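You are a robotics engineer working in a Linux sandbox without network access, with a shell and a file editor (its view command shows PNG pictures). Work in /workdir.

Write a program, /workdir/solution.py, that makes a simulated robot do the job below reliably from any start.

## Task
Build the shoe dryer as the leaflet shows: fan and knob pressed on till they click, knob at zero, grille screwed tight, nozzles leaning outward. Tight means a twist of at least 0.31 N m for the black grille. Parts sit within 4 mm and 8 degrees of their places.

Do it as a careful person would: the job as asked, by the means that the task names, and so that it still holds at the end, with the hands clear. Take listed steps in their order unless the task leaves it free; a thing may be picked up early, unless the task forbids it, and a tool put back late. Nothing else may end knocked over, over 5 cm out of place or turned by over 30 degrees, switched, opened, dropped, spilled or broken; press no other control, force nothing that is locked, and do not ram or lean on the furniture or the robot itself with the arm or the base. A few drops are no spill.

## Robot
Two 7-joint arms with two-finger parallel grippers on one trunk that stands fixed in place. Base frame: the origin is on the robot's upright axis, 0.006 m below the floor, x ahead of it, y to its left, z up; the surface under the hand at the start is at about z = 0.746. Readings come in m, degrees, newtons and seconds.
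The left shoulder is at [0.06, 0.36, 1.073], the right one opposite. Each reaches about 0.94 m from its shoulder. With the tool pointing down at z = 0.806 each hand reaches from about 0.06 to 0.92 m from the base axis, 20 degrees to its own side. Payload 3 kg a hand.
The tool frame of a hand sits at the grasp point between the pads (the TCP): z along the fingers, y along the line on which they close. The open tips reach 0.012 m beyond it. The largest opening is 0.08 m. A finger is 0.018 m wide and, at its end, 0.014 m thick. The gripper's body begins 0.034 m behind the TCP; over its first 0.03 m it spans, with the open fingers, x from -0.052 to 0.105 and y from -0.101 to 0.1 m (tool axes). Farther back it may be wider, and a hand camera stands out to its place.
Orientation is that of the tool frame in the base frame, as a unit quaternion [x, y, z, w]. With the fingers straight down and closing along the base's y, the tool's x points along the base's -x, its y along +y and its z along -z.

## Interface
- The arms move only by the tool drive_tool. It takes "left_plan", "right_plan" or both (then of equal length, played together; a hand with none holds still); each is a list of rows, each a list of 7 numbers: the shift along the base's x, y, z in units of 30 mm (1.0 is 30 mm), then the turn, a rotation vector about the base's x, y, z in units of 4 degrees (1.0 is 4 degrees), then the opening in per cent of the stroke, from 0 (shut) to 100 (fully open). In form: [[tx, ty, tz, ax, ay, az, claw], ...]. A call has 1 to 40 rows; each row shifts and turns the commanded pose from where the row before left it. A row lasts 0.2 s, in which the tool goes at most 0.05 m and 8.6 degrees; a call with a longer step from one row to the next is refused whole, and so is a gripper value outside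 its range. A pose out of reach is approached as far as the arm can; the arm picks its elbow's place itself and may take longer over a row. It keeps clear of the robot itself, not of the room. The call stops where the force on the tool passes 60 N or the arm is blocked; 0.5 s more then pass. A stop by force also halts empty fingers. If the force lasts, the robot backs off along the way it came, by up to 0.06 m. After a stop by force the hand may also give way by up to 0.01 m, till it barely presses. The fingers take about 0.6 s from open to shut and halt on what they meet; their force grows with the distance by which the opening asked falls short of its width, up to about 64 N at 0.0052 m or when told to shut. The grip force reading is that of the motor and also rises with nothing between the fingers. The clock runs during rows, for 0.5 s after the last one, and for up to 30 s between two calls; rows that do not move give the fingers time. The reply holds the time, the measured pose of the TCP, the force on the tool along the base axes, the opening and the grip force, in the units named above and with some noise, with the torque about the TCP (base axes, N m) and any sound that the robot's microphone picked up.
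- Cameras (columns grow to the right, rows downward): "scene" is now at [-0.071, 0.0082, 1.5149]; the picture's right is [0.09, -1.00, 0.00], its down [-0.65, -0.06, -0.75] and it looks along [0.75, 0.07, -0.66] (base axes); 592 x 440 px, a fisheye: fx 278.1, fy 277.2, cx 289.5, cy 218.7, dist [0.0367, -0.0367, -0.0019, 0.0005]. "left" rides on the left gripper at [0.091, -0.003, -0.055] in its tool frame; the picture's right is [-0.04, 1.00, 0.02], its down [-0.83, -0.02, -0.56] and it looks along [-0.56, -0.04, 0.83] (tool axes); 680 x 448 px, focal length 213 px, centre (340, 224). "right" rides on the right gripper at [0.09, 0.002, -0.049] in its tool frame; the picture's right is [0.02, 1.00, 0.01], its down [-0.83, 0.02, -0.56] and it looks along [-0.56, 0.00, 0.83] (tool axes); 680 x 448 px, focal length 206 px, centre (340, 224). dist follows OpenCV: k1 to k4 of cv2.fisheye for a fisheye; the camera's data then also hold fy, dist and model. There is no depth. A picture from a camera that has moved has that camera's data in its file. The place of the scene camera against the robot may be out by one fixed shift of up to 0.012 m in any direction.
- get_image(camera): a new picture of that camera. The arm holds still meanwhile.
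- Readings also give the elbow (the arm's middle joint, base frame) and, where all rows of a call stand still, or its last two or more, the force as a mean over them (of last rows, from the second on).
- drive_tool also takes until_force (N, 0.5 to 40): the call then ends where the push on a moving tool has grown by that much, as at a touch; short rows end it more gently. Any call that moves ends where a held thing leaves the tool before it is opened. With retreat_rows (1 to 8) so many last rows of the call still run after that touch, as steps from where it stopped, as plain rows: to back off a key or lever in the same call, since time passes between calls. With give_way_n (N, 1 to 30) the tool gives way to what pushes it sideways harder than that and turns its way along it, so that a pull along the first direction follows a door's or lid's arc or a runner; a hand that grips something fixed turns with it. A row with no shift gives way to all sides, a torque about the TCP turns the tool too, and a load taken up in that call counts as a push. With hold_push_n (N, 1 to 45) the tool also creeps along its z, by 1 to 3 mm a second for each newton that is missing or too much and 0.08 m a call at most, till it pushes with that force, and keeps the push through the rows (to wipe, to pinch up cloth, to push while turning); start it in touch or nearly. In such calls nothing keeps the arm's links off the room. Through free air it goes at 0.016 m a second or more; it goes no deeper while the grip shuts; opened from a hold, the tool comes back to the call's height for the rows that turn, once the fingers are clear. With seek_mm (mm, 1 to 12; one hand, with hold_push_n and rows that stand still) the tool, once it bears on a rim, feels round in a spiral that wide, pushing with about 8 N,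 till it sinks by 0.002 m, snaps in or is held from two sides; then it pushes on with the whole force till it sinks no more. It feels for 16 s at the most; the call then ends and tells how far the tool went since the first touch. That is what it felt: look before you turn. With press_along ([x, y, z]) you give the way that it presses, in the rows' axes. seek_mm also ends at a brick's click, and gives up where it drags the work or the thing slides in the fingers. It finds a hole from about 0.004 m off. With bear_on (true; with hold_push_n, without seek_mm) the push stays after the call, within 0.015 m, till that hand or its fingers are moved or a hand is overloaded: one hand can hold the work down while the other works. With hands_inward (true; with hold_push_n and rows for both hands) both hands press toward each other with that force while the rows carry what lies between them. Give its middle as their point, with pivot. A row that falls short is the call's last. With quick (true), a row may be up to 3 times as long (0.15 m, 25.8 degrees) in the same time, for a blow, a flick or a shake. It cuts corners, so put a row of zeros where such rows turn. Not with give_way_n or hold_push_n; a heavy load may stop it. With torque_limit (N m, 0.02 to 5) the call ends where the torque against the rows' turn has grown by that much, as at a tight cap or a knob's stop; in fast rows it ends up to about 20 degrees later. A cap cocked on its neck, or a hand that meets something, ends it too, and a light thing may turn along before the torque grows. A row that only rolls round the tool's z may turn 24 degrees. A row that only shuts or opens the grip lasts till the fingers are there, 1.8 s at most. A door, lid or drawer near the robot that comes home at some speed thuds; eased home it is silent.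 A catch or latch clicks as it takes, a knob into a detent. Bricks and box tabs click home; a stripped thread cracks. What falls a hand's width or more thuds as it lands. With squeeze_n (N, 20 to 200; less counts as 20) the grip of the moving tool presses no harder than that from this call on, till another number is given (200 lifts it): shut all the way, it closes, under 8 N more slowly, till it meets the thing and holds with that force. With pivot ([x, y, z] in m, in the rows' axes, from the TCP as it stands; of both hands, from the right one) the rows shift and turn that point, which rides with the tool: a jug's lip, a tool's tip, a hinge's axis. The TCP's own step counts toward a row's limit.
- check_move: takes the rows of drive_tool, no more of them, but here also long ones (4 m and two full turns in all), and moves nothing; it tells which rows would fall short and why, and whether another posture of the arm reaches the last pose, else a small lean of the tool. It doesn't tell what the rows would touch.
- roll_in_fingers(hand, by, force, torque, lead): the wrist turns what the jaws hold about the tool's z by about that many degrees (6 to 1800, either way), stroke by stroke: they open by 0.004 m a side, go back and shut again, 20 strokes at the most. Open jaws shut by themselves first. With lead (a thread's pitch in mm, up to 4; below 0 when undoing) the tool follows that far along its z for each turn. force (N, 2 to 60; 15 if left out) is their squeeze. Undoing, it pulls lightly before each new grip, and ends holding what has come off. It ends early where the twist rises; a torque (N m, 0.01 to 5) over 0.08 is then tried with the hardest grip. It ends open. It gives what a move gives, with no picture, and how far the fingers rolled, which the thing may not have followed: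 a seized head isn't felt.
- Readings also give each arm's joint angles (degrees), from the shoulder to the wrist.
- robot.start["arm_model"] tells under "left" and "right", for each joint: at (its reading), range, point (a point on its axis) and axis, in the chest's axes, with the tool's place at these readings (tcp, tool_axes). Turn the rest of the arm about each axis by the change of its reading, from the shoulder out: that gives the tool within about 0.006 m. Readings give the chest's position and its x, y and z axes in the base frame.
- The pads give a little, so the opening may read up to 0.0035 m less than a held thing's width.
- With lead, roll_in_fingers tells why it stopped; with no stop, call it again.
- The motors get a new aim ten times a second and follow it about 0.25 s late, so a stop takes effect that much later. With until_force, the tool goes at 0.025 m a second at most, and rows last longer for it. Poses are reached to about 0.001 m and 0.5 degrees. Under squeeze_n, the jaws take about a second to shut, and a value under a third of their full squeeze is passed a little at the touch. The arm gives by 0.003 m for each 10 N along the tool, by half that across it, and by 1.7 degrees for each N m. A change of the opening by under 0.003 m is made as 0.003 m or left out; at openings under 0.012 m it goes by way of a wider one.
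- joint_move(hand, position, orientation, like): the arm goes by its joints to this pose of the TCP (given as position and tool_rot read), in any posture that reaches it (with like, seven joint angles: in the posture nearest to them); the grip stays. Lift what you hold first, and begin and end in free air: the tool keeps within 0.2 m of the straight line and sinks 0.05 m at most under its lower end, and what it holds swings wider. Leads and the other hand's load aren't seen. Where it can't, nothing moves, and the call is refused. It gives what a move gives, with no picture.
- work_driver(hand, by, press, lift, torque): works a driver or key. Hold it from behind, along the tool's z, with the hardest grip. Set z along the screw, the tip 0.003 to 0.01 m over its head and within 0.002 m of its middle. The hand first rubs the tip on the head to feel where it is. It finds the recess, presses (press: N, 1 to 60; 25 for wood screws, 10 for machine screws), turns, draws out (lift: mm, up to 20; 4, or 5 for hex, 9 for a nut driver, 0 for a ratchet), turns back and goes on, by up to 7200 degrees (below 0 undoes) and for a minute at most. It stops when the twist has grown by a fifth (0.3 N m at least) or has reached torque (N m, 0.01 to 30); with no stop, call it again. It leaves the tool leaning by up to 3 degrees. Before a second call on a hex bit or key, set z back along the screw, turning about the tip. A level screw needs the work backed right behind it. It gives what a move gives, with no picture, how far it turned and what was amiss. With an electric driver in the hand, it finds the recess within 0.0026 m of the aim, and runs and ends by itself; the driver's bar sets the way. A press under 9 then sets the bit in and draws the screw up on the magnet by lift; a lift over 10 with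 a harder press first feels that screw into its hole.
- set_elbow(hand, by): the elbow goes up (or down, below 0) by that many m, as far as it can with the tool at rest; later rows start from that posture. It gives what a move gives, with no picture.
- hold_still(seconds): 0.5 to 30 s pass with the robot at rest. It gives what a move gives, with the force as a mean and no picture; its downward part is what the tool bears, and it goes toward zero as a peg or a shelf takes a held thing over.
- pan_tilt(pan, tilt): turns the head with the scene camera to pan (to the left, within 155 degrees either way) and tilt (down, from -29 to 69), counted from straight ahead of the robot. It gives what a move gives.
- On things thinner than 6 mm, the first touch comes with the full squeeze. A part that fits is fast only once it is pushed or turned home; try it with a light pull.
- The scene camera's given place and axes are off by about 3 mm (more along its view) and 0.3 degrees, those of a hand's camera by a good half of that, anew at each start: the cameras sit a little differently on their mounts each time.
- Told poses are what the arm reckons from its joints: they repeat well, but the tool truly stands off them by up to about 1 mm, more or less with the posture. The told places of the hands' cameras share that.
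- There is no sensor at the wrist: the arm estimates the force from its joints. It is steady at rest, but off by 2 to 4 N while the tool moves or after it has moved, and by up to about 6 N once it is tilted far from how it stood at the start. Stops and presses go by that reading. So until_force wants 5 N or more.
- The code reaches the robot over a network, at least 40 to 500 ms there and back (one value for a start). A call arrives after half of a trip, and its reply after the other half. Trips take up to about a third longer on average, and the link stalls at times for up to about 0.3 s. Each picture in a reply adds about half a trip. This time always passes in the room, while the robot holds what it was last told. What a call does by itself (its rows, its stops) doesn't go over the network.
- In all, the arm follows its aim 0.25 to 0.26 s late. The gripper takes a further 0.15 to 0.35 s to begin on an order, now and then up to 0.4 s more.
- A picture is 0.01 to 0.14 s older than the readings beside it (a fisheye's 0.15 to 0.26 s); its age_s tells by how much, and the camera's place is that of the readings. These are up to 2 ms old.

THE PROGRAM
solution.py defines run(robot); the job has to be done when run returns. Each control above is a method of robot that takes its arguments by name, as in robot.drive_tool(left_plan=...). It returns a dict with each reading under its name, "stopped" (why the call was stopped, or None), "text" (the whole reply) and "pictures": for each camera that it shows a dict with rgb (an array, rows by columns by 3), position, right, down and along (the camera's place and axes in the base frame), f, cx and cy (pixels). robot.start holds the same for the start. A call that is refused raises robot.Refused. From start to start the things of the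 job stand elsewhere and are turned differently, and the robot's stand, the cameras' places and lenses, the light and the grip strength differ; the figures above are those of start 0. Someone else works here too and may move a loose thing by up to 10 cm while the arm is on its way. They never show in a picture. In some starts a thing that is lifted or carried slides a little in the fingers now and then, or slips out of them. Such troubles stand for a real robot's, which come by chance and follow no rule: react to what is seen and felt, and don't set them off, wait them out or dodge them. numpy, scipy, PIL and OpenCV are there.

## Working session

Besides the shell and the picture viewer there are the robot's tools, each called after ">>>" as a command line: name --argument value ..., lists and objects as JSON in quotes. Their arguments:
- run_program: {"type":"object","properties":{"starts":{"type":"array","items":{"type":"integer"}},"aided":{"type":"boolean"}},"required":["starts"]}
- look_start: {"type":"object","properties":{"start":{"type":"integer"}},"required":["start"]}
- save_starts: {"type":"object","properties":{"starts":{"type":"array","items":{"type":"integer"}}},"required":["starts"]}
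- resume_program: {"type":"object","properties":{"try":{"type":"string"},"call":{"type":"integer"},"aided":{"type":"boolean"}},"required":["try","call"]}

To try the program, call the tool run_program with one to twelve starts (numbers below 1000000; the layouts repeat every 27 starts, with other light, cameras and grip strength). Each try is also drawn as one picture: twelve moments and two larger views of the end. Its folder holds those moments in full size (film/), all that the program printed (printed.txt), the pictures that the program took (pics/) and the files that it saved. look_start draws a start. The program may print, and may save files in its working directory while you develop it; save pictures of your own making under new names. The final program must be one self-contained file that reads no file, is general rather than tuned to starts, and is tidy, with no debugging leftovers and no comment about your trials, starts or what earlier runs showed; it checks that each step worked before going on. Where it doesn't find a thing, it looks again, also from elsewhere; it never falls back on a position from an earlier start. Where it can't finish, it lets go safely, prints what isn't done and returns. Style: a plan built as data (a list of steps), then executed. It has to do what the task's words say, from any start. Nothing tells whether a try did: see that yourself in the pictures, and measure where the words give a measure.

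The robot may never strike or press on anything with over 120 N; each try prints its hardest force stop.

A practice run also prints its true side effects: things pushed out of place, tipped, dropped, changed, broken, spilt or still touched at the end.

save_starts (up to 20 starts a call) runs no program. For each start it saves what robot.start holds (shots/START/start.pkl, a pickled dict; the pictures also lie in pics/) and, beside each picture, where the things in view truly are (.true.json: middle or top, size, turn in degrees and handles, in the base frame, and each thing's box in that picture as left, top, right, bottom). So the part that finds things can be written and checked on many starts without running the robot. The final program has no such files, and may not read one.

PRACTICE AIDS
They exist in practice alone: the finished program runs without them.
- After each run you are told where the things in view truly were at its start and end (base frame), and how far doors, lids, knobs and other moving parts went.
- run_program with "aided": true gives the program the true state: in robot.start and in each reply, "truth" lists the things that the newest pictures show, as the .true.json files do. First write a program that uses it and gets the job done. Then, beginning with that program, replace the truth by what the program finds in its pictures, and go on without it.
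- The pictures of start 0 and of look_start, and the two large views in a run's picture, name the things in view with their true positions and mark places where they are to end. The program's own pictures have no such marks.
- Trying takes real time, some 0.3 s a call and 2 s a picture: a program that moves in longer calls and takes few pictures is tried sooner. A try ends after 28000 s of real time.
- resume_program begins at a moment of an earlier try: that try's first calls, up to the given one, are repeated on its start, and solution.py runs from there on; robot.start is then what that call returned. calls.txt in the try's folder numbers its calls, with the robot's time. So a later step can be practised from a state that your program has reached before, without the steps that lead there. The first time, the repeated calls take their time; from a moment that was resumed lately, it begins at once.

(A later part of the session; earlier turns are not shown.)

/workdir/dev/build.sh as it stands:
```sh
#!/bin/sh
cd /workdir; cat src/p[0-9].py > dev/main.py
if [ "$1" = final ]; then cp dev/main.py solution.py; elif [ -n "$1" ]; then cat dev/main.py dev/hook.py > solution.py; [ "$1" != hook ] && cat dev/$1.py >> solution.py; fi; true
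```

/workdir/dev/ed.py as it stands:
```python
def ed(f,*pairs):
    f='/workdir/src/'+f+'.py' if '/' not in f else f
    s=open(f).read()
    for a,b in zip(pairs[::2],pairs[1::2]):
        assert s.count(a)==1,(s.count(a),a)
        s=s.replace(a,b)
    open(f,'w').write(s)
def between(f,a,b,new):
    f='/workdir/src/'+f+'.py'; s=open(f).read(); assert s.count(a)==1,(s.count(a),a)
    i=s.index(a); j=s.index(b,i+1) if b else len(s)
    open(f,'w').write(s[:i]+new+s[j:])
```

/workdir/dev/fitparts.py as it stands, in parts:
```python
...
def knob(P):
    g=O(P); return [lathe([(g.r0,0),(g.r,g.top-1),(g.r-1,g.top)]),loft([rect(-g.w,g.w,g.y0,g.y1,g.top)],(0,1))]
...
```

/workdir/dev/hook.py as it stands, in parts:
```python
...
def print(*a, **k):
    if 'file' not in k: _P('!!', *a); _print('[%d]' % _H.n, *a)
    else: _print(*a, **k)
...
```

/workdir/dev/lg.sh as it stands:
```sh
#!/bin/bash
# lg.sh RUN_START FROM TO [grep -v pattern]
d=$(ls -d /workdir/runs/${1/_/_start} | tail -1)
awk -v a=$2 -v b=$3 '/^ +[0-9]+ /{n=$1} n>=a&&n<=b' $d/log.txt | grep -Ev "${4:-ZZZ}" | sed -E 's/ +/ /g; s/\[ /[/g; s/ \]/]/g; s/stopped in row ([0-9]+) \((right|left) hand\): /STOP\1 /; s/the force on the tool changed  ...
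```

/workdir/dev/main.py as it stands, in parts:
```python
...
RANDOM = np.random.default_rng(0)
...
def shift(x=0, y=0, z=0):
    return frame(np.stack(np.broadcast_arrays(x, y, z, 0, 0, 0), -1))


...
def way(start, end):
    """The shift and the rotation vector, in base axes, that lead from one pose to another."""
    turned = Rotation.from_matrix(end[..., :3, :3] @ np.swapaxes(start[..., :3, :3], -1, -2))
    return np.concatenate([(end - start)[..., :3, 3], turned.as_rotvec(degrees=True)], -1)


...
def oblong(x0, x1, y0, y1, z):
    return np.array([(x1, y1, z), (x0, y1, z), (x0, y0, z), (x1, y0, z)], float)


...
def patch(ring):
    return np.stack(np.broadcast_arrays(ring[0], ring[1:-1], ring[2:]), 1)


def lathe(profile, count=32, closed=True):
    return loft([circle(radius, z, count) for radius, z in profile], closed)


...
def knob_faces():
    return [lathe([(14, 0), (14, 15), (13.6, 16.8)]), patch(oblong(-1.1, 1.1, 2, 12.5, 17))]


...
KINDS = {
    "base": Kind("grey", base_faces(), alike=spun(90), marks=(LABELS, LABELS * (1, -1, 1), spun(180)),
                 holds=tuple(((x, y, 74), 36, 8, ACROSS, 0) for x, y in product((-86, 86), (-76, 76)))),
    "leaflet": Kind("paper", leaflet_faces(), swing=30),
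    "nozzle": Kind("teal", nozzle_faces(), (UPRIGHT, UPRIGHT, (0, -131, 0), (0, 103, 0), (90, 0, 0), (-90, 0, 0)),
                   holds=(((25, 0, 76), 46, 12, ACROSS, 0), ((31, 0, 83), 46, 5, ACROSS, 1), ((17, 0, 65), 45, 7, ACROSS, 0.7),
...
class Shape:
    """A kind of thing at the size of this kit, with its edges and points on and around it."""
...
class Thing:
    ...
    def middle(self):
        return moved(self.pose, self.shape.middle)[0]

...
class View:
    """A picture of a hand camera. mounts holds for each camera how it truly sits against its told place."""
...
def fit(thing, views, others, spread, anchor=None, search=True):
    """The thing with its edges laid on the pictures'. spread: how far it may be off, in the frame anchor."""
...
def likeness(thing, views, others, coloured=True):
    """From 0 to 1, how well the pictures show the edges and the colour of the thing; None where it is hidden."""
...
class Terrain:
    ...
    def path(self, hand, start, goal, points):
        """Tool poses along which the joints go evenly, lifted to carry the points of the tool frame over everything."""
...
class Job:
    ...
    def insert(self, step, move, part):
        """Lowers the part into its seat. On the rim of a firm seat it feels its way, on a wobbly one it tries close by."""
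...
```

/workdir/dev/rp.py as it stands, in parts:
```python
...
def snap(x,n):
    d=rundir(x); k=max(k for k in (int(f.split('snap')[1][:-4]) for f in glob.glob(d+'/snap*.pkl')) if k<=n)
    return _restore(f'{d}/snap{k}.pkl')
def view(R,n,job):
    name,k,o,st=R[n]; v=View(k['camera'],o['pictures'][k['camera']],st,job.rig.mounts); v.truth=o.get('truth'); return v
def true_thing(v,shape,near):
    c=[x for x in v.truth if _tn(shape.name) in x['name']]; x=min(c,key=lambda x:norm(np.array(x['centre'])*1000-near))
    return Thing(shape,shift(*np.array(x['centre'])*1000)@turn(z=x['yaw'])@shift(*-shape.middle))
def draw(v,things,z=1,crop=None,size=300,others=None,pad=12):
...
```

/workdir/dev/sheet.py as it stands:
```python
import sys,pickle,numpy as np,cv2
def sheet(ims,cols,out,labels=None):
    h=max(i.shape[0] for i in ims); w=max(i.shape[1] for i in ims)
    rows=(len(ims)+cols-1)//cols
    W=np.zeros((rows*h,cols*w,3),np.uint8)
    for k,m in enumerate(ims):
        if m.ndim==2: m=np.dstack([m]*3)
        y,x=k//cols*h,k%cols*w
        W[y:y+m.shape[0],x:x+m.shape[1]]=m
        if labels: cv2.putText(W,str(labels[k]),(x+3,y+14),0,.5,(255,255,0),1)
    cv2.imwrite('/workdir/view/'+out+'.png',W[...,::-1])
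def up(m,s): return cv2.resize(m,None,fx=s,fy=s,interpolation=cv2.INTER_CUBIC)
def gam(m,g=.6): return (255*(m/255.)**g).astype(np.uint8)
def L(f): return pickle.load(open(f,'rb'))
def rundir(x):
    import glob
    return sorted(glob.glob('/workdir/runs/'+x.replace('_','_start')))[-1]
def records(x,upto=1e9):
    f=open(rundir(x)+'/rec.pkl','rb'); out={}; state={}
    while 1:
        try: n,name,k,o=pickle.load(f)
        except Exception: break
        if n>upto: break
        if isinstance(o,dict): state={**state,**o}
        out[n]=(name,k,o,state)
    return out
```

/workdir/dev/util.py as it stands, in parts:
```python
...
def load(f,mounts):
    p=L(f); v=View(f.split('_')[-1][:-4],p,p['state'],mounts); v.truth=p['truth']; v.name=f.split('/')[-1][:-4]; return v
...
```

```bash
cd /workdir && grep -B1 "set_e" runs/020_start12/log.txt | grep -v '^--' | sed -E 's/ +/ /g; s/\[ /[/g; s/F \[.*w[0-9.]+//; s/hand=[a-z]* //' | cut -c1-130 | sed -n '1,6p;40,56p'; grep -c set_e runs/020_start*/log.txt; dev/lg.sh 020_19 468 500 'reach|fly|base|long|fan|filter|grille|knob|cartr'
```

```text
 21 t24 L fly/travel/drive 5 [-14.9 28. 4.1] -> [666.5 93.8 964.9]  E98
 22 t25 L fly/travel/raise_elbow set_e 1 [0 0 0] by=0.02478229041960685 -> [667. 93.2 965.5]  E46
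 49 t59 R fly/travel/drive 7 [15.5 -12.7 4.9] -> [641.4 32.4 958.8]  E80
 50 t60 R fly/travel/raise_elbow set_e 1 [0 0 0] by=0.022591190267424052 -> [641. 33.2 959.2]  E45
 80 t117 L carry/travel/drive 7 [48.5 119.4 139.6] -> [616.2 -56.3 933.2]  E71
 81 t118 L carry/travel/raise_elbow set_e 1 [0 0 0] by=0.01252393633231486 -> [616.8 -55.5 933.5]  E43
runs/020_start12/log.txt:10
runs/020_start19/log.txt:21
runs/020_start8/log.txt:6
 469 img left approach/watch/look
 follow nozzle 0.34 [0.1 0.1 0.1 -0.2 -0. 0.6] err [0.9 -0.4 0.4] yaw 1 tilt 0.2/0 
 471 t575 L approach/lower/drive 9 [-0. 0.1 -43.9] until_force=6 -> [788. 461.5 815.5] F [-0.3 -0.5 2.6] Tz 0.12 w52.1 E61
 short -0.3
 472 img left approach/watch/look
 follow nozzle 0.47 [-0.3 0.1 0.1 -0.2 -0.1 -1.3] err [0.8 -0.2 0.4] yaw -0 tilt 0.4/0 
 474 t577 L take_hold/close_on/grip 1 [0. 0. 0.] -> [788. 461.4 815.5] F [-0.2 -0.7 2.2] Tz 0.08 w42.9 E61
 475 img left pick/watch/look
 held nozzle 0.46 0.49 [-0.1 0.2 -0.1 -0.1 -0. 0.3] err [-0.1 -0.3 0.5] yaw -1 tilt 0.5/0
 476 t579 L pick/drive 3 [0. 0.1 15.8] -> [788.2 461.1 831.3] F [0. 0.3 1.1] Tz -0.11 w42.9 E62
 477 img left pick/watch/look
 held nozzle 0.45 0.48 [0.1 0.2 0. 0. -0. -0.1] err [0.3 0.5 0.3] yaw -1 tilt 0.5/0
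 478 t580 L carry/travel/drive 9 [-39.8 -215.6 186.9] -> [787.4 381.8 935.7] F [0.2 1.8 2.3] Tz -0.03 w0.0 E59 STOP4 the held thing left the tool; the commanded pose is now the measured one
!! second high nozzle: the part has left the fingers
== STEP second high nozzle 1 call 478 t 580.4 cpu 48
 480 img left look_around/look_at/look
 483 img left look_around/look_at/look
 485 img left look_around/look_at/look
 follow nozzle 0.56 [0.5 0.1 0. 0.3 -0.1 -0.9] err [1.1 1.1 0.2] yaw -0 tilt 0.3/0 
 follow nozzle 0.57 [0.2 0.3 -0.1 0.3 -0.1 -0.] err [0.2 1.2 0.6] yaw 0 tilt 0.3/0 
 search nozzle None
 search nozzle None
 488 img left look_around/look_at/look
 490 img left look_around/look_at/look
 493 img left look_around/look_at/look
 follow nozzle 0.47 [-0.1 0.1 -0.3 0.9 -0.2 0.8] err [-0. 0.5 0.1] yaw 1 tilt 1.2/0 
 search nozzle None
 search nozzle None
```

```bash
cd /workdir/dev && cat > /tmp/b.py <<'E'
import sys; sys.path.insert(0,'/workdir/dev')
from rp import *
import re
ims=[];lab=[];D=[]
for run in ('020_8','020_12','019_0','019_26','020_19'):
    k='knob'
    R=records(run,290); job=snap(run,150); S=Shape('knob',job.scene.base.shape.scale); log=open(rundir(run)+'/log.txt').read()
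    N=[n for n in re.findall(r'(\d+) img .*\n(?: +(?:follow|held).*\n)*? +(?:follow|held) '+k,log) if int(n)<290]
    for i,n in enumerate(N):
        w=view(R,int(n),job); t=true_thing(w,S,w.tool[:3,3]); D.append((run,n,w.hand,R[int(n)][2]['pictures'][w.hand],{k:v for k,v in R[int(n)][3].items() if k!='pictures'},job.rig.mounts,S.scale,t.pose))
        if i in (0,1,4,6) and run in ('020_8','020_12','019_0'):
            t=fit(t,[w],[],(1,1,.3,.01,.01,.01)); ims.append(draw(w,[t],crop=t,size=300,pad=4)); lab.append(n)
sheet(ims,4,'a',lab); pickle.dump(D,open('/tmp/knob.pkl','wb'))
E
python /tmp/b.py
```

```text
(no output)
```

View /workdir/view/a.png

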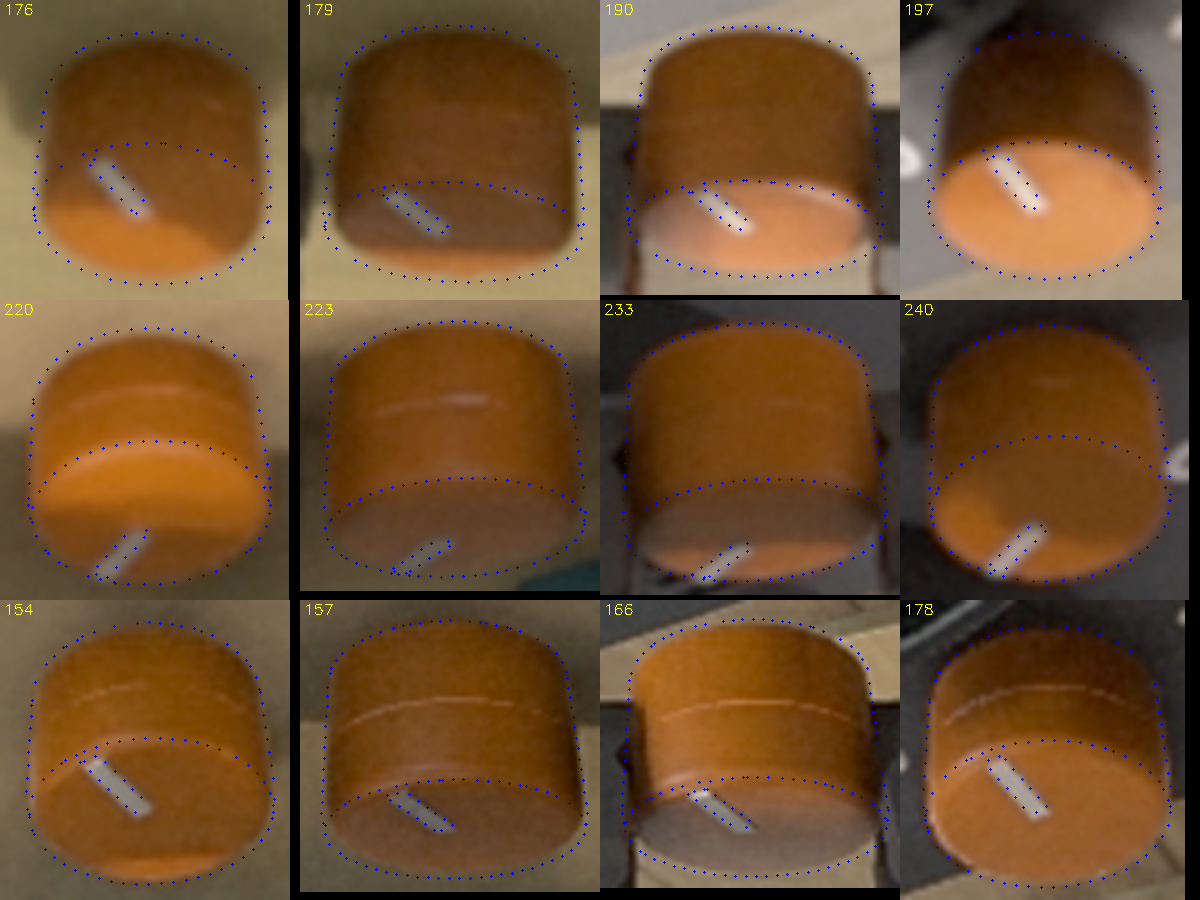

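```bash
cd /workdir/dev && cat > /tmp/b.py <<'E'
import sys; sys.path.insert(0,'/workdir/dev')
from rp import *
import dataclasses
D=[(run,View(h,p,st,m),sc,pose) for run,n,h,p,st,m,sc,pose in pickle.load(open('/tmp/knob.pkl','rb'))]
def go(a):
    r,top,pz,pw=a
    KINDS['knob']=dataclasses.replace(KINDS['knob'],faces=[lathe([(r, 0), (r, 15), (r-.4, top)]), patch(oblong(-pw, pw, 2, 12.5, pz))])
    S={sc:Shape('knob',sc) for sc in {d[2] for d in D}}; E={}; Q=[]; Z=[]
    for run,v,sc,pose in D:
        t=Thing(S[sc],pose@shift(z=8.5*sc-S[sc].middle[2]))
        for _ in range(2): t=fit(t,[v],[],(1,1,.4,.05,.05,4))
        E.setdefault(run,[]).append(way(pose,t.pose)[5]); Q.append(likeness(t,[v],[],False))
    e=np.concatenate(list(E.values()))
    return a,'rms %.2f max %.1f like %.3f'%(np.sqrt((e**2).mean()),abs(e).max(),np.mean(Q)),np.array([np.mean(x) for x in E.values()])
from multiprocessing import Pool
for r in Pool(2).imap(go,[(14,16.8,17,1.1)]+list(product((13.5,13.8),(16.8,),(17,17.25,17.5,17.75),(1.2,)))+[(13.6,16.5,17.3,1.2),(13.6,17.1,17.6,1.2),(13.6,16.8,17.4,1.0),(13.6,16.8,17.4,1.4)]): print(*r)
E
python /tmp/b.py;  cd ..; dev/lg.sh 020_19 500 735 'reach|fly|base|long|fan|filter|grille|knob|cartr|img|bear' | grep "search\|ROUTE\|STEP\|LOST\|!!"; dev/lg.sh 020_19 728 748 'reach|fly|base|long|fan|filter|grille|knob|cartr'
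```

```text
(14, 16.8, 17, 1.1) rms 2.51 max 5.0 like 0.572 [ 3.48  1.85  2.12  1.83 -0.85]
(13.5, 16.8, 17, 1.2) rms 2.51 max 7.7 like 0.649 [ 3.05  1.83  1.28  1.81 -1.39]
(13.5, 16.8, 17.25, 1.2) rms 1.83 max 7.2 like 0.654 [ 1.75  0.73  0.29  1.27 -1.35]
(13.5, 16.8, 17.5, 1.2) rms 1.55 max 6.9 like 0.655 [ 0.55 -0.38 -0.34  0.88 -1.34]
(13.5, 16.8, 17.75, 1.2) rms 1.67 max 6.4 like 0.654 [-0.69 -1.42 -1.29  0.49 -1.26]
(13.8, 16.8, 17, 1.2) rms 2.43 max 6.4 like 0.613 [ 3.14  1.76  1.61  1.87 -1.03]
(13.8, 16.8, 17.25, 1.2) rms 1.92 max 6.6 like 0.622 [ 2.1   0.86  0.97  1.41 -1.11]
(13.8, 16.8, 17.5, 1.2) rms 1.40 max 5.9 like 0.629 [ 0.79 -0.08  0.19  0.94 -0.91]
(13.8, 16.8, 17.75, 1.2) rms 1.44 max 5.8 like 0.630 [-0.44 -1.09 -0.66  0.47 -0.89]
(13.6, 16.5, 17.3, 1.2) rms 1.55 max 6.7 like 0.656 [ 0.15 -0.46 -0.4   0.84 -1.27]
(13.6, 17.1, 17.6, 1.2) rms 1.80 max 7.2 like 0.635 [ 1.34  0.37  0.31  1.25 -1.46]
(13.6, 16.8, 17.4, 1.0) rms 1.62 max 6.6 like 0.648 [ 0.86  0.26  0.28  1.12 -1.24]
(13.6, 16.8, 17.4, 1.4) rms 1.67 max 6.9 like 0.642 [ 1.16 -0.03 -0.84  1.07 -1.26]
 search nozzle None
 search nozzle None
 search nozzle None
 search nozzle None
 search nozzle None
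 search nozzle None
 search nozzle None
 search nozzle None
 search nozzle None
 search nozzle None
 search nozzle (array([783.3, 511.6, 767.3]), 'err [-2.7 -5.4 5.3] yaw 77 tilt 90.0/78')
 ROUTE nozzle [776. 341.4 793.6] pick left g97 lean0 insert left g97 lean0
== STEP first short duct 0 call 616 t 759.7 cpu 62
 ROUTE short duct [809. -167.2 782.1] pick right g161 lean0 insert right g161 lean0
== STEP second short duct 0 call 647 t 798.9 cpu 64
 ROUTE short duct [742.5 -259.4 781.8] pick right g161 lean0 insert right g161 lean0
== STEP first low nozzle 0 call 668 t 822.9 cpu 65
 ROUTE nozzle [705.9 348.2 793.3] pick left g15 lean5 insert left g15 lean5
== STEP second low nozzle 0 call 727 t 880.4 cpu 67
 ROUTE nozzle [783.3 511.6 767.3] pick left g512 lean50 insert left g512 lean51
 follow nozzle 0.16 [0. 0. 0. 0. 0. 0.] err [-2.7 -5.4 5.3] yaw 77 tilt 90.0/78 LOST
!! second low nozzle: the nozzle is not where it was
== STEP second low nozzle 1 call 732 t 897.0 cpu 74
 728 t891 L approach/travel/drive 9 [96.3 142.1 62.8] -> [710.5 177.4 1042.7] F [-1.8 0.1 1.2] Tz 0.04 w29.0 E47
 729 t894 L approach/travel/drive 12 [57.5 168.1 -166.6] -> [767.4 344.7 874.7] F [-0.7 0.3 2.2] Tz 0.07 w29.0 E69
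 730 t896 L approach/travel/drive 9 [10.4 189.3 -46.6] -> [778. 534.9 829.] F [-1.5 1.5 0.7] Tz 0.15 w29.0 E59
 732 img left approach/watch/look
 follow nozzle 0.16 [0. 0. 0. 0. 0. 0.] err [-2.7 -5.4 5.3] yaw 77 tilt 90.0/78 LOST
!! second low nozzle: the nozzle is not where it was
== STEP second low nozzle 1 call 732 t 897.0 cpu 74
 736 img left look_around/look_at/look
 740 img left look_around/look_at/look
 743 img left look_around/look_at/look
 follow nozzle 0.19 [0.6 0.7 0. 0. 0. 2.3] err [-4. -4.8 5.3] yaw 79 tilt 90.0/78 
 ROUTE nozzle [782. 512.2 767.3] pick left g512 lean50 insert left g512 lean51
 744 t917 L approach/travel/drive 5 [2.2 29.5 -91.7] -> [757.5 490.3 919.5] F [-1. 0.4 0.2] Tz 0.03 w28.7 E37
 745 t919 L approach/travel/drive 6 [18.7 44.3 -87.2] -> [775.9 533.7 833.5] F [-0.3 0.2 0.4] Tz 0.21 w28.7 E12
 747 img left approach/watch/look
 follow nozzle 0.17 [0. 0. 0. 0. 0. 0.] err [-4. -4.8 5.3] yaw 79 tilt 90.0/78 LOST
!! second low nozzle: the nozzle is not where it was
== STEP second low nozzle 2 call 747 t 919.6 cpu 76
```

```bash
cd /workdir/dev && python - <<'E'
from ed import *
ed('p1','lathe([(14, 0), (14, 15), (13.6, 16.8)]), patch(oblong(-1.1, 1.1, 2, 12.5, 17))','lathe([(13.7, 0), (13.7, 15), (13.3, 16.7)]), patch(oblong(-1.2, 1.2, 2, 12.5, 17.5))')
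E
./build.sh; cat > /tmp/b.py <<'E'
import sys; sys.path.insert(0,'/workdir/dev')
from rp import *
R=records('020_19',750); job=snap('020_19',732); sc=job.scene; t=sc.loose[0]; V=[view(R,n,job) for n in (736,740,743,732)]
ims=[draw(v,[t],crop=t,size=280) for v in V]
u=t
for k in range(4):
    u=fit(u,V,[],(4,4,4,8,8,8)); print(u.middle,u.pose[2,:3],u.foot-sc.table,likeness(u,V,[]))
ims+=[draw(v,[u],crop=t,size=280) for v in V]
sheet(ims,4,'a')
S=Shape('nozzle',1); H=ConvexHull(S.corners)
for com in ((10,0,48),(14,0,55)):
    D=RANDOM.normal(size=(4000,3)); D/=norm(D,axis=1)[:,None]
    h=lambda D:((com-S.corners)@D.T).max(0)
    for it in range(400):
        E=D+RANDOM.normal(0,.03,D.shape); E/=norm(E,axis=1)[:,None]; b=h(E)<h(D); D[b]=E[b]
    while len(D)>40:
        d=D[np.argmax((D@D.T>.995).sum(1))]; c=D@d>.99; print(com,d,c.sum(),np.degrees(np.arccos(d[2])).round()); D=D[~c]
E
python /tmp/b.py
```

```text
[782.39 511.8  769.89] [0.22 0.98 0.02] 10.452859640907946 0.20824034311906395
[782.93 511.48 769.86] [0.27 0.96 0.01] 9.596376114866871 0.2014261445075397
[782.87 511.56 769.86] [0.27 0.96 0.01] 9.987736591325415 0.20420524147457186
[782.53 511.86 770.38] [0.25 0.97 0.02] 10.193581111458457 0.20573385504817773
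(10, 0, 48) [ 0.76 -0.02 -0.64] 1291 130.0
(10, 0, 48) [0.06 1.   0.05] 855 87.0
(10, 0, 48) [ 0.07 -1.    0.04] 833 88.0
(10, 0, 48) [-0.96 -0.01  0.27] 503 74.0
(10, 0, 48) [-0. -0.  1.] 158 0.0
(10, 0, 48) [-0.63  0.75  0.22] 115 77.0
(10, 0, 48) [-0.62 -0.75  0.22] 102 77.0
(10, 0, 48) [-0.89  0.38  0.25] 46 75.0
(10, 0, 48) [-0.89 -0.37  0.26] 31 75.0
(10, 0, 48) [-0.27  0.95  0.12] 20 83.0
(10, 0, 48) [-0.49  0.85  0.18] 9 80.0
(14, 0, 55) [ 0.76 -0.01 -0.65] 1461 131.0
(14, 0, 55) [0.05 1.   0.05] 691 87.0
(14, 0, 55) [ 0.04 -1.    0.06] 675 87.0
(14, 0, 55) [-0.96 -0.03  0.27] 612 75.0
(14, 0, 55) [-0.72  0.65  0.24] 113 76.0
(14, 0, 55) [-0.69 -0.68  0.24] 107 76.0
(14, 0, 55) [-0.  0.  1.] 99 0.0
(14, 0, 55) [ 0.44  0.86 -0.24] 57 104.0
(14, 0, 55) [ 0.44 -0.87 -0.24] 51 104.0
(14, 0, 55) [-0.93 -0.27  0.26] 47 75.0
(14, 0, 55) [-0.92  0.28  0.26] 31 75.0
(14, 0, 55) [-0.86  0.44  0.25] 9 75.0
(14, 0, 55) [-0.86 -0.44  0.25] 11 75.0
```

View /workdir/view/a.png

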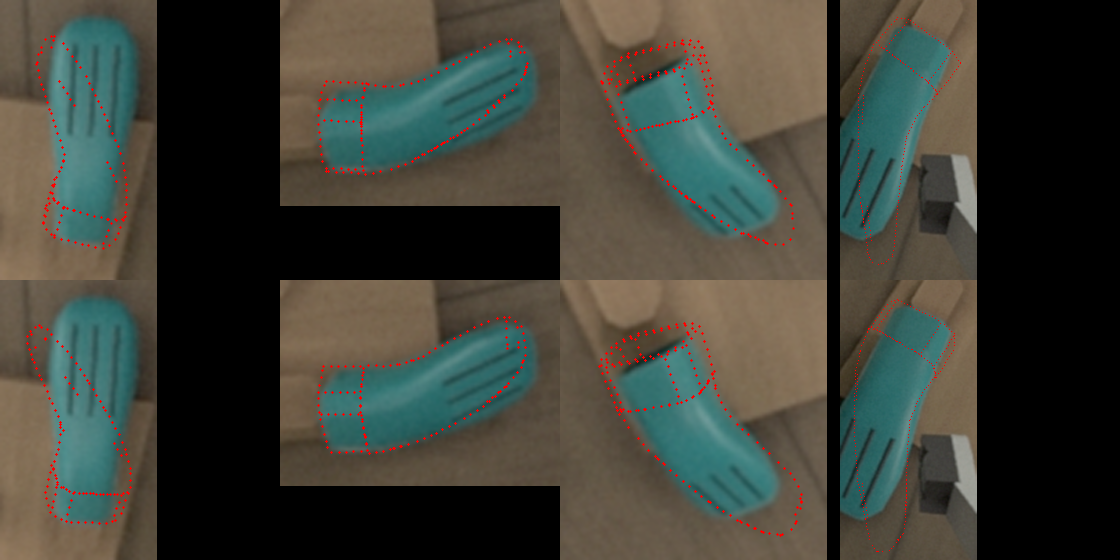

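```bash
cd /workdir && cat src/p1.py
```

```text
"""Builds the shoe dryer of the leaflet.

Every thing is found by fitting its shape to the pictures of the hand cameras. For each step of PLAN a grip is
chosen that suits both where the part lies and where it goes, if need be by way of the table or the other hand.
Lengths are in mm, angles in degrees, and poses are 4 x 4 matrices in the robot's base frame.
"""
from dataclasses import dataclass
from functools import cached_property, reduce
from itertools import product

import cv2
import numpy as np
from numpy.linalg import inv, norm
from scipy.spatial import ConvexHull, cKDTree
from scipy.spatial.transform import Rotation


# ------------------------------------------------------------------------------------------------------ the plan

@dataclass(frozen=True)
class Step:
    name: str
    kind: str
    seat: tuple           # the middle of the part's underside on the dryer's base, whose dial is at -y
    depth: float          # how far the part slides in before it sits
    turns: tuple          # the turns on the base that are all as the leaflet shows
    finish: str = "rest"  # rest, click or screw
    onto: str = None      # the step whose part carries this one, where that is not the base


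ANY_TURN = tuple(range(0, 360, 15))
PLAN = [
    Step("fan", "fan", (0, 0, 30.4), 10.7, ANY_TURN, "click"),
    Step("filter", "filter", (0, 0, 60), 9.3, ANY_TURN),
    Step("grille", "grille", (0, 0, 61), 8.3, ANY_TURN, "screw"),
    Step("knob", "knob", (0, -83, 60.5), 8.7, (0,), "click"),
    Step("first cartridge", "cartridge", (-86, 0, 26), 34, ANY_TURN),
    Step("second cartridge", "cartridge", (86, 0, 26), 34, ANY_TURN),
    Step("first long duct", "long duct", (-86, 76, 60), 22, (0, 180)),
    Step("second long duct", "long duct", (86, 76, 60), 22, (0, 180)),
    Step("first high nozzle", "nozzle", (86, 76, 180), 20, (0,), onto="second long duct"),
    Step("second high nozzle", "nozzle", (-86, 76, 180), 20, (180,), onto="first long duct"),
    Step("first short duct", "short duct", (-86, -76, 60), 22, (0, 180)),
    Step("second short duct", "short duct", (86, -76, 60), 22, (0, 180)),
    Step("first low nozzle", "nozzle", (86, -76, 120), 20, (0,), onto="second short duct"),
    Step("second low nozzle", "nozzle", (-86, -76, 120), 20, (180,), onto="first short duct"),
]


class Setback(Exception):
    """Something did not go as planned: the step has to look again and start over."""


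# ------------------------------------------------------------------------------------------------------ geometry

RANDOM = np.random.default_rng(0)


def frame(change):
    """Poses from rows of three shifts and a rotation vector."""
    change = np.asarray(change, float)
    pose = np.tile(np.eye(4), change.shape[:-1] + (1, 1))
    turned = Rotation.from_rotvec(change[..., 3:].reshape(-1, 3), degrees=True).as_matrix()
    pose[..., :3, :3] = turned.reshape(change.shape[:-1] + (3, 3))
    pose[..., :3, 3] = change[..., :3]
    return pose


def shift(x=0, y=0, z=0):
    return frame(np.stack(np.broadcast_arrays(x, y, z, 0, 0, 0), -1))


def turn(x=0, y=0, z=0):
    return frame(np.stack(np.broadcast_arrays(0, 0, 0, x, y, z), -1))


def moved(pose, points):
    return points @ np.swapaxes(pose[..., :3, :3], -1, -2) + pose[..., None, :3, 3]


def way(start, end):
    """The shift and the rotation vector, in base axes, that lead from one pose to another."""
    turned = Rotation.from_matrix(end[..., :3, :3] @ np.swapaxes(start[..., :3, :3], -1, -2))
    return np.concatenate([(end - start)[..., :3, 3], turned.as_rotvec(degrees=True)], -1)


def nudged(pose, change):
    """The pose after a shift and a turn about its own origin, both in base axes."""
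    origin = shift(*np.moveaxis(pose[..., :3, 3], -1, 0))
    return origin @ frame(change) @ inv(origin) @ pose


def angle(a, b):
    return np.degrees(np.arccos(np.clip((a * b).sum(-1), -1, 1)))


def lattice(*axes):
    return np.stack(np.meshgrid(*axes, indexing="ij"), -1).reshape(-1, len(axes)).astype(float)


def circle(radius, z, count=32):
    around = np.arange(count) * 2 * np.pi / count
    radius *= 1 + (np.pi / count) ** 2 / 3
    return np.stack([radius * np.cos(around), radius * np.sin(around), np.full(count, z)], 1)


def octagon(a, b, cut, z):
    half = np.array([(a, b - cut, z), (a - cut, b, z), (cut - a, b, z), (-a, b - cut, z)])
    return np.concatenate([half, half * (-1, -1, 1)])


def oblong(x0, x1, y0, y1, z):
    return np.array([(x1, y1, z), (x0, y1, z), (x0, y0, z), (x1, y0, z)], float)


def rounded(a, b, radius, z):
    ring = np.tile(circle(radius, z, 36), (2, 1))
    middles = oblong(radius - a, a - radius, radius - b, b - radius, 0)
    return np.concatenate([ring[9 * k:9 * k + 10] + middle for k, middle in enumerate(middles)])


def loft(rings, closed=True):
    """The triangles of a skin over rings of equally many points."""
    rings = np.array(rings, float)
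    after = np.roll(rings, -1, 1)
    faces = [np.stack(corners, 2).reshape(-1, 3, 3)
             for corners in ((rings[:-1], after[:-1], after[1:]), (rings[:-1], after[1:], rings[1:]))]
    return np.concatenate(faces + ([patch(rings[0, ::-1]), patch(rings[-1])] if closed else []))


def patch(ring):
    return np.stack(np.broadcast_arrays(ring[0], ring[1:-1], ring[2:]), 1)


def lathe(profile, count=32, closed=True):
    return loft([circle(radius, z, count) for radius, z in profile], closed)


def tube(outer, inner, z0, z1):
    return loft([octagon(*size, z) for size, z in ((inner, z1), (inner, z0), (outer, z0), (outer, z1), (inner, z1))],
                closed=False)


def block(x0, x1, y0, y1, z0, z1):
    return loft([oblong(x0, x1, y0, y1, z) for z in (z0, z1)])


def scatter(faces, density):
    """Points strewn over triangles, so many to the square mm."""
    area = norm(np.cross(faces[:, 1] - faces[:, 0], faces[:, 2] - faces[:, 0]), axis=1) / 2
    chosen = RANDOM.choice(len(faces), int(area.sum() * density), p=area / area.sum())
    return np.einsum("nk,nkj->nj", RANDOM.dirichlet((1, 1, 1), len(chosen)), faces[chosen])


# ---------------------------------------------------------------------------------------------------- the things

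def base_faces():
    body = [rounded(120, 110, 12, 3), rounded(120, 110, 12, 60), circle(43, 60, 40), circle(43, 26, 40)]
    socket = tube((23, 18, 8), (19.4, 14.4, 6), 60, 82)
    return [loft(body), patch(circle(16, 30, 20)), lathe([(3, 60), (3, 68.5)], 12) + (0, -83, 0),
            lathe([(49.3, 60), (49.3, 69.3), (46.5, 69.3), (46.5, 60)], 40, closed=False),
            *(socket + (x, y, 0) for x, y in product((-86, 86), (-76, 76))),
            *(patch(circle(13.4, 60, 24)) + (x, 0, 0) for x in (-86, 86))]


def leaflet_faces():
    return [moved(turn(y=-60), block(0, 322, -210, 210, 0, 0.5))]


def fan_faces():
    blade = loft([[(39, 4.3, z), (26.6, -1, z), (26.6, -2.6, z), (39, 2.7, z)] for z in (2, 14)])
    return [lathe([(40, 0), (40, 2), (9, 2), (9, 27)]), *(moved(turn(z=a), blade) for a in range(0, 360, 30))]


def filter_faces():
    return [lathe([(45.6, 0), (45.6, 4)], 40), patch(circle(42, 4, 40)), lathe([(8, 4), (8, 15)], 20)]


def grille_faces():
    hoops = [lathe([(a, z), (b, z), (b, 21), (a, 21), (a, z)], 36, closed=False)
             for a, b, z in ((50.4, 53, 0), (40, 42, 19), (31, 33, 19), (22, 24, 19))]
    spokes = [moved(turn(z=a), block(13, 51, -1.2, 1.2, 19, 21)) for a in range(0, 360, 30)]
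    return [lathe([(14, 19), (14, 21)], 20), block(-21, 21, -6.2, 6.2, 21, 34), *hoops, *spokes]


def knob_faces():
    return [lathe([(13.7, 0), (13.7, 15), (13.3, 16.7)]), patch(oblong(-1.2, 1.2, 2, 12.5, 17.5))]


def cartridge_faces():
    return [lathe([(12.5, 0.2), (12.8, 2), (12.8, 48), (12.5, 49.8)])]


def duct_faces(length):
    return [tube((19, 14, 6.2), (16, 11, 4.4), 0, length)]


def nozzle_faces():
    sections = [(-0.4, 22, 0, 22.9, 17.6), (0.9, 33, 6, 20.2, 17.8), (4.4, 43.9, 14, 17.3, 18.8),
                (10.6, 55.7, 24, 13.2, 21.2), (19.7, 68.6, 32, 11.2, 22.9), (29.7, 81.5, 36, 9.3, 23),
                (39.2, 92.1, 38, 7, 21.3), (44.4, 98.6, 40, 6, 15.9), (45.9, 101.9, 40, 3, 10.5)]
    ring = circle(1, 0, 20).round(9)
    ring = np.sign(ring) * abs(ring / ring.max()) ** 0.51
    mouth, collar = (19.4, 14.4, 6), (22.5, 17.5, 7.8)
    return [loft([octagon(*mouth, 19.5), octagon(*mouth, 0), octagon(*collar, 0), octagon(*collar, 22)]),
            loft([moved(shift(x, 0, z) @ turn(y=lean), ring * (a, b, 0)) for x, z, lean, a, b in sections])]


@dataclass(frozen=True)
class Kind:
    """A thing at its nominal size. Turns are rotation vectors."""
    colour: str
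    faces: list
    rests: tuple = ((0, 0, 0),)  # the turns in which it lies on a table
    alike: tuple = ()            # turns that leave its outline much the same
    marks: tuple = ()            # light points, dark points and the turns that they alone tell apart
    holds: tuple = ()            # middle of the hold, width, how far the fingertips pass it, turns of the jaws, poorness
    swing: float = 180           # how far it may stand turned, either way
    reversible: bool = False     # whether either end may go in


def spun(*angles, lean=0):
    return tuple(tuple(way(np.eye(4), turn(y=lean) @ turn(z=a))[3:]) for a in angles)


def duct_kind(colour, length):
    places = ((length - 18, 12, 0), (18, 12, 0), (length - 12, 6, 0.4), (12, 6, 0.4), (length / 2, 6, 0.3))
    return Kind(colour, duct_faces(length), (UPRIGHT, (90, 0, 0), (0, 90, 0)), spun(45, 90, 135), reversible=True,
                holds=tuple(((0, 0, z), width, beyond, spun(a, a + 180), poorness + a / 400)
                            for (z, beyond, poorness), (width, a) in product(places, ((28, 0), (38, 90)))))


UPRIGHT, OVERTURNED = (0, 0, 0), (180, 0, 0)
ACROSS, ALL_ROUND = spun(0, 180), spun(*range(0, 360, 30))
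LABELS = np.concatenate([lattice((-3, -1, 1, 3), (-2, 0, 2), 60) + at for at in ((0, -63, 0), (-27, -81, 0), (27, -81, 0))])
POINTER = lattice((-0.3, 0.3), range(5, 12), 17)
KINDS = {
    "base": Kind("grey", base_faces(), alike=spun(90), marks=(LABELS, LABELS * (1, -1, 1), spun(180)),
                 holds=tuple(((x, y, 74), 36, 8, ACROSS, 0) for x, y in product((-86, 86), (-76, 76)))),
    "leaflet": Kind("paper", leaflet_faces(), swing=30),
    "nozzle": Kind("teal", nozzle_faces(), (UPRIGHT, UPRIGHT, (0, -131, 0), (0, 103, 0), (90, 0, 0), (-90, 0, 0)),
                   holds=(((25, 0, 76), 46, 12, ACROSS, 0), ((31, 0, 83), 46, 5, ACROSS, 1), ((17, 0, 65), 45, 7, ACROSS, 0.7),
                          ((0.5, 0, 28), 35.4, 12, ACROSS, 0), ((0, 0, 12), 35, 8, ACROSS, 0.5),
                          ((0, 0, 12), 45, 8, spun(90, 270), 0.5), ((22, 0, 71.5), 21.5, 8, spun(90, 270, lean=35), 1.5))),
    "filter": Kind("blue", filter_faces(), holds=(((0, 0, 11), 16, 4.5, ALL_ROUND, 0),)),
    "knob": Kind("orange", knob_faces(), marks=(POINTER, POINTER * (12, 1, 1), spun(*range(10, 360, 10))),
                 holds=(((0, 0, 11), 28, 6, ALL_ROUND, 0),)),
    "fan": Kind("white", fan_faces(), holds=(((0, 0, 21.5), 18, 5.5, ALL_ROUND, 0),)),
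    "long duct": duct_kind("white", 140),
    "grille": Kind("black", grille_faces(), (UPRIGHT, OVERTURNED), spun(30, 60, 90, 120, 150),
                   holds=(((0, 0, 29), 12.4, 5.5, ACROSS, 0),)),
    "short duct": duct_kind("black", 80),
    "cartridge": Kind("yellow", cartridge_faces(), (UPRIGHT, (90, 0, 0), OVERTURNED),
                      marks=(circle(2.5, 50), circle(7, 50), (OVERTURNED,)),
                      holds=(*(((0, 0, z), 25.6, 6, ALL_ROUND, 0) for z in (43, 8)),
                             ((0, 0, 25), 49.6, 6, ((90, 0, 0), (-90, 0, 0)), 0.5))),
}


class Shape:
    """A kind of thing at the size of this kit, with its edges and points on and around it."""

    def __init__(self, name, scale):
        self.name, self.kind, self.scale = name, KINDS[name], scale
        self.faces = np.concatenate(self.kind.faces) * scale
        normals = np.cross(self.faces[:, 1] - self.faces[:, 0], self.faces[:, 2] - self.faces[:, 0])
        normals /= norm(normals, axis=1, keepdims=True) + 1e-12
        sides = {}
        for face, normal in zip(self.faces.round(4).tolist(), normals):
            for k in range(3):
                sides.setdefault(tuple(sorted((tuple(face[k]), tuple(face[k - 1])))), []).append(normal)
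        flanks = np.array([(pair[0], pair[-1]) for pair in sides.values()])
        flat = np.where([len(pair) > 1 for pair in sides.values()], flanks.prod(1).sum(1), 0)
        bent = flat < 0.9999
        self.edges, self.flanks, self.sharp = np.array(list(sides))[bent], flanks[bent], flat[bent] < 0.8
        hull = ConvexHull(np.unique(self.faces.reshape(-1, 3), axis=0))
        self.corners = hull.points[hull.vertices]
        self.middle = (hull.min_bound + hull.max_bound) / 2
        self.radius = norm(self.corners - self.middle, axis=1).max()
        self.skin = scatter(self.faces, min(1.0, 60 / self.radius))
        rim = max(5.0, self.radius / 10)
        near = RANDOM.uniform(hull.min_bound - 2 * rim, hull.max_bound + 2 * rim, (2000, 3))
        outside = (near @ hull.equations[:, :3].T + hull.equations[:, 3]).max(1)
        self.halo = near[abs(outside - 1.2 * rim) < 0.6 * rim][:90]
        self.core = self.middle + 0.92 * (self.skin[:70] - self.middle)

    def about_middle(self, change):
        return shift(*self.middle) @ change @ shift(*-self.middle)


@dataclass(eq=False)
class Thing:
    shape: Shape
    pose: np.ndarray

    @property
    def middle(self):
        return moved(self.pose, self.shape.middle)[0]

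    @property
    def foot(self):
        return moved(self.pose, self.shape.corners)[:, 2].min()

    @property
    def top(self):
        return moved(self.pose, self.shape.corners)[:, 2].max()
```

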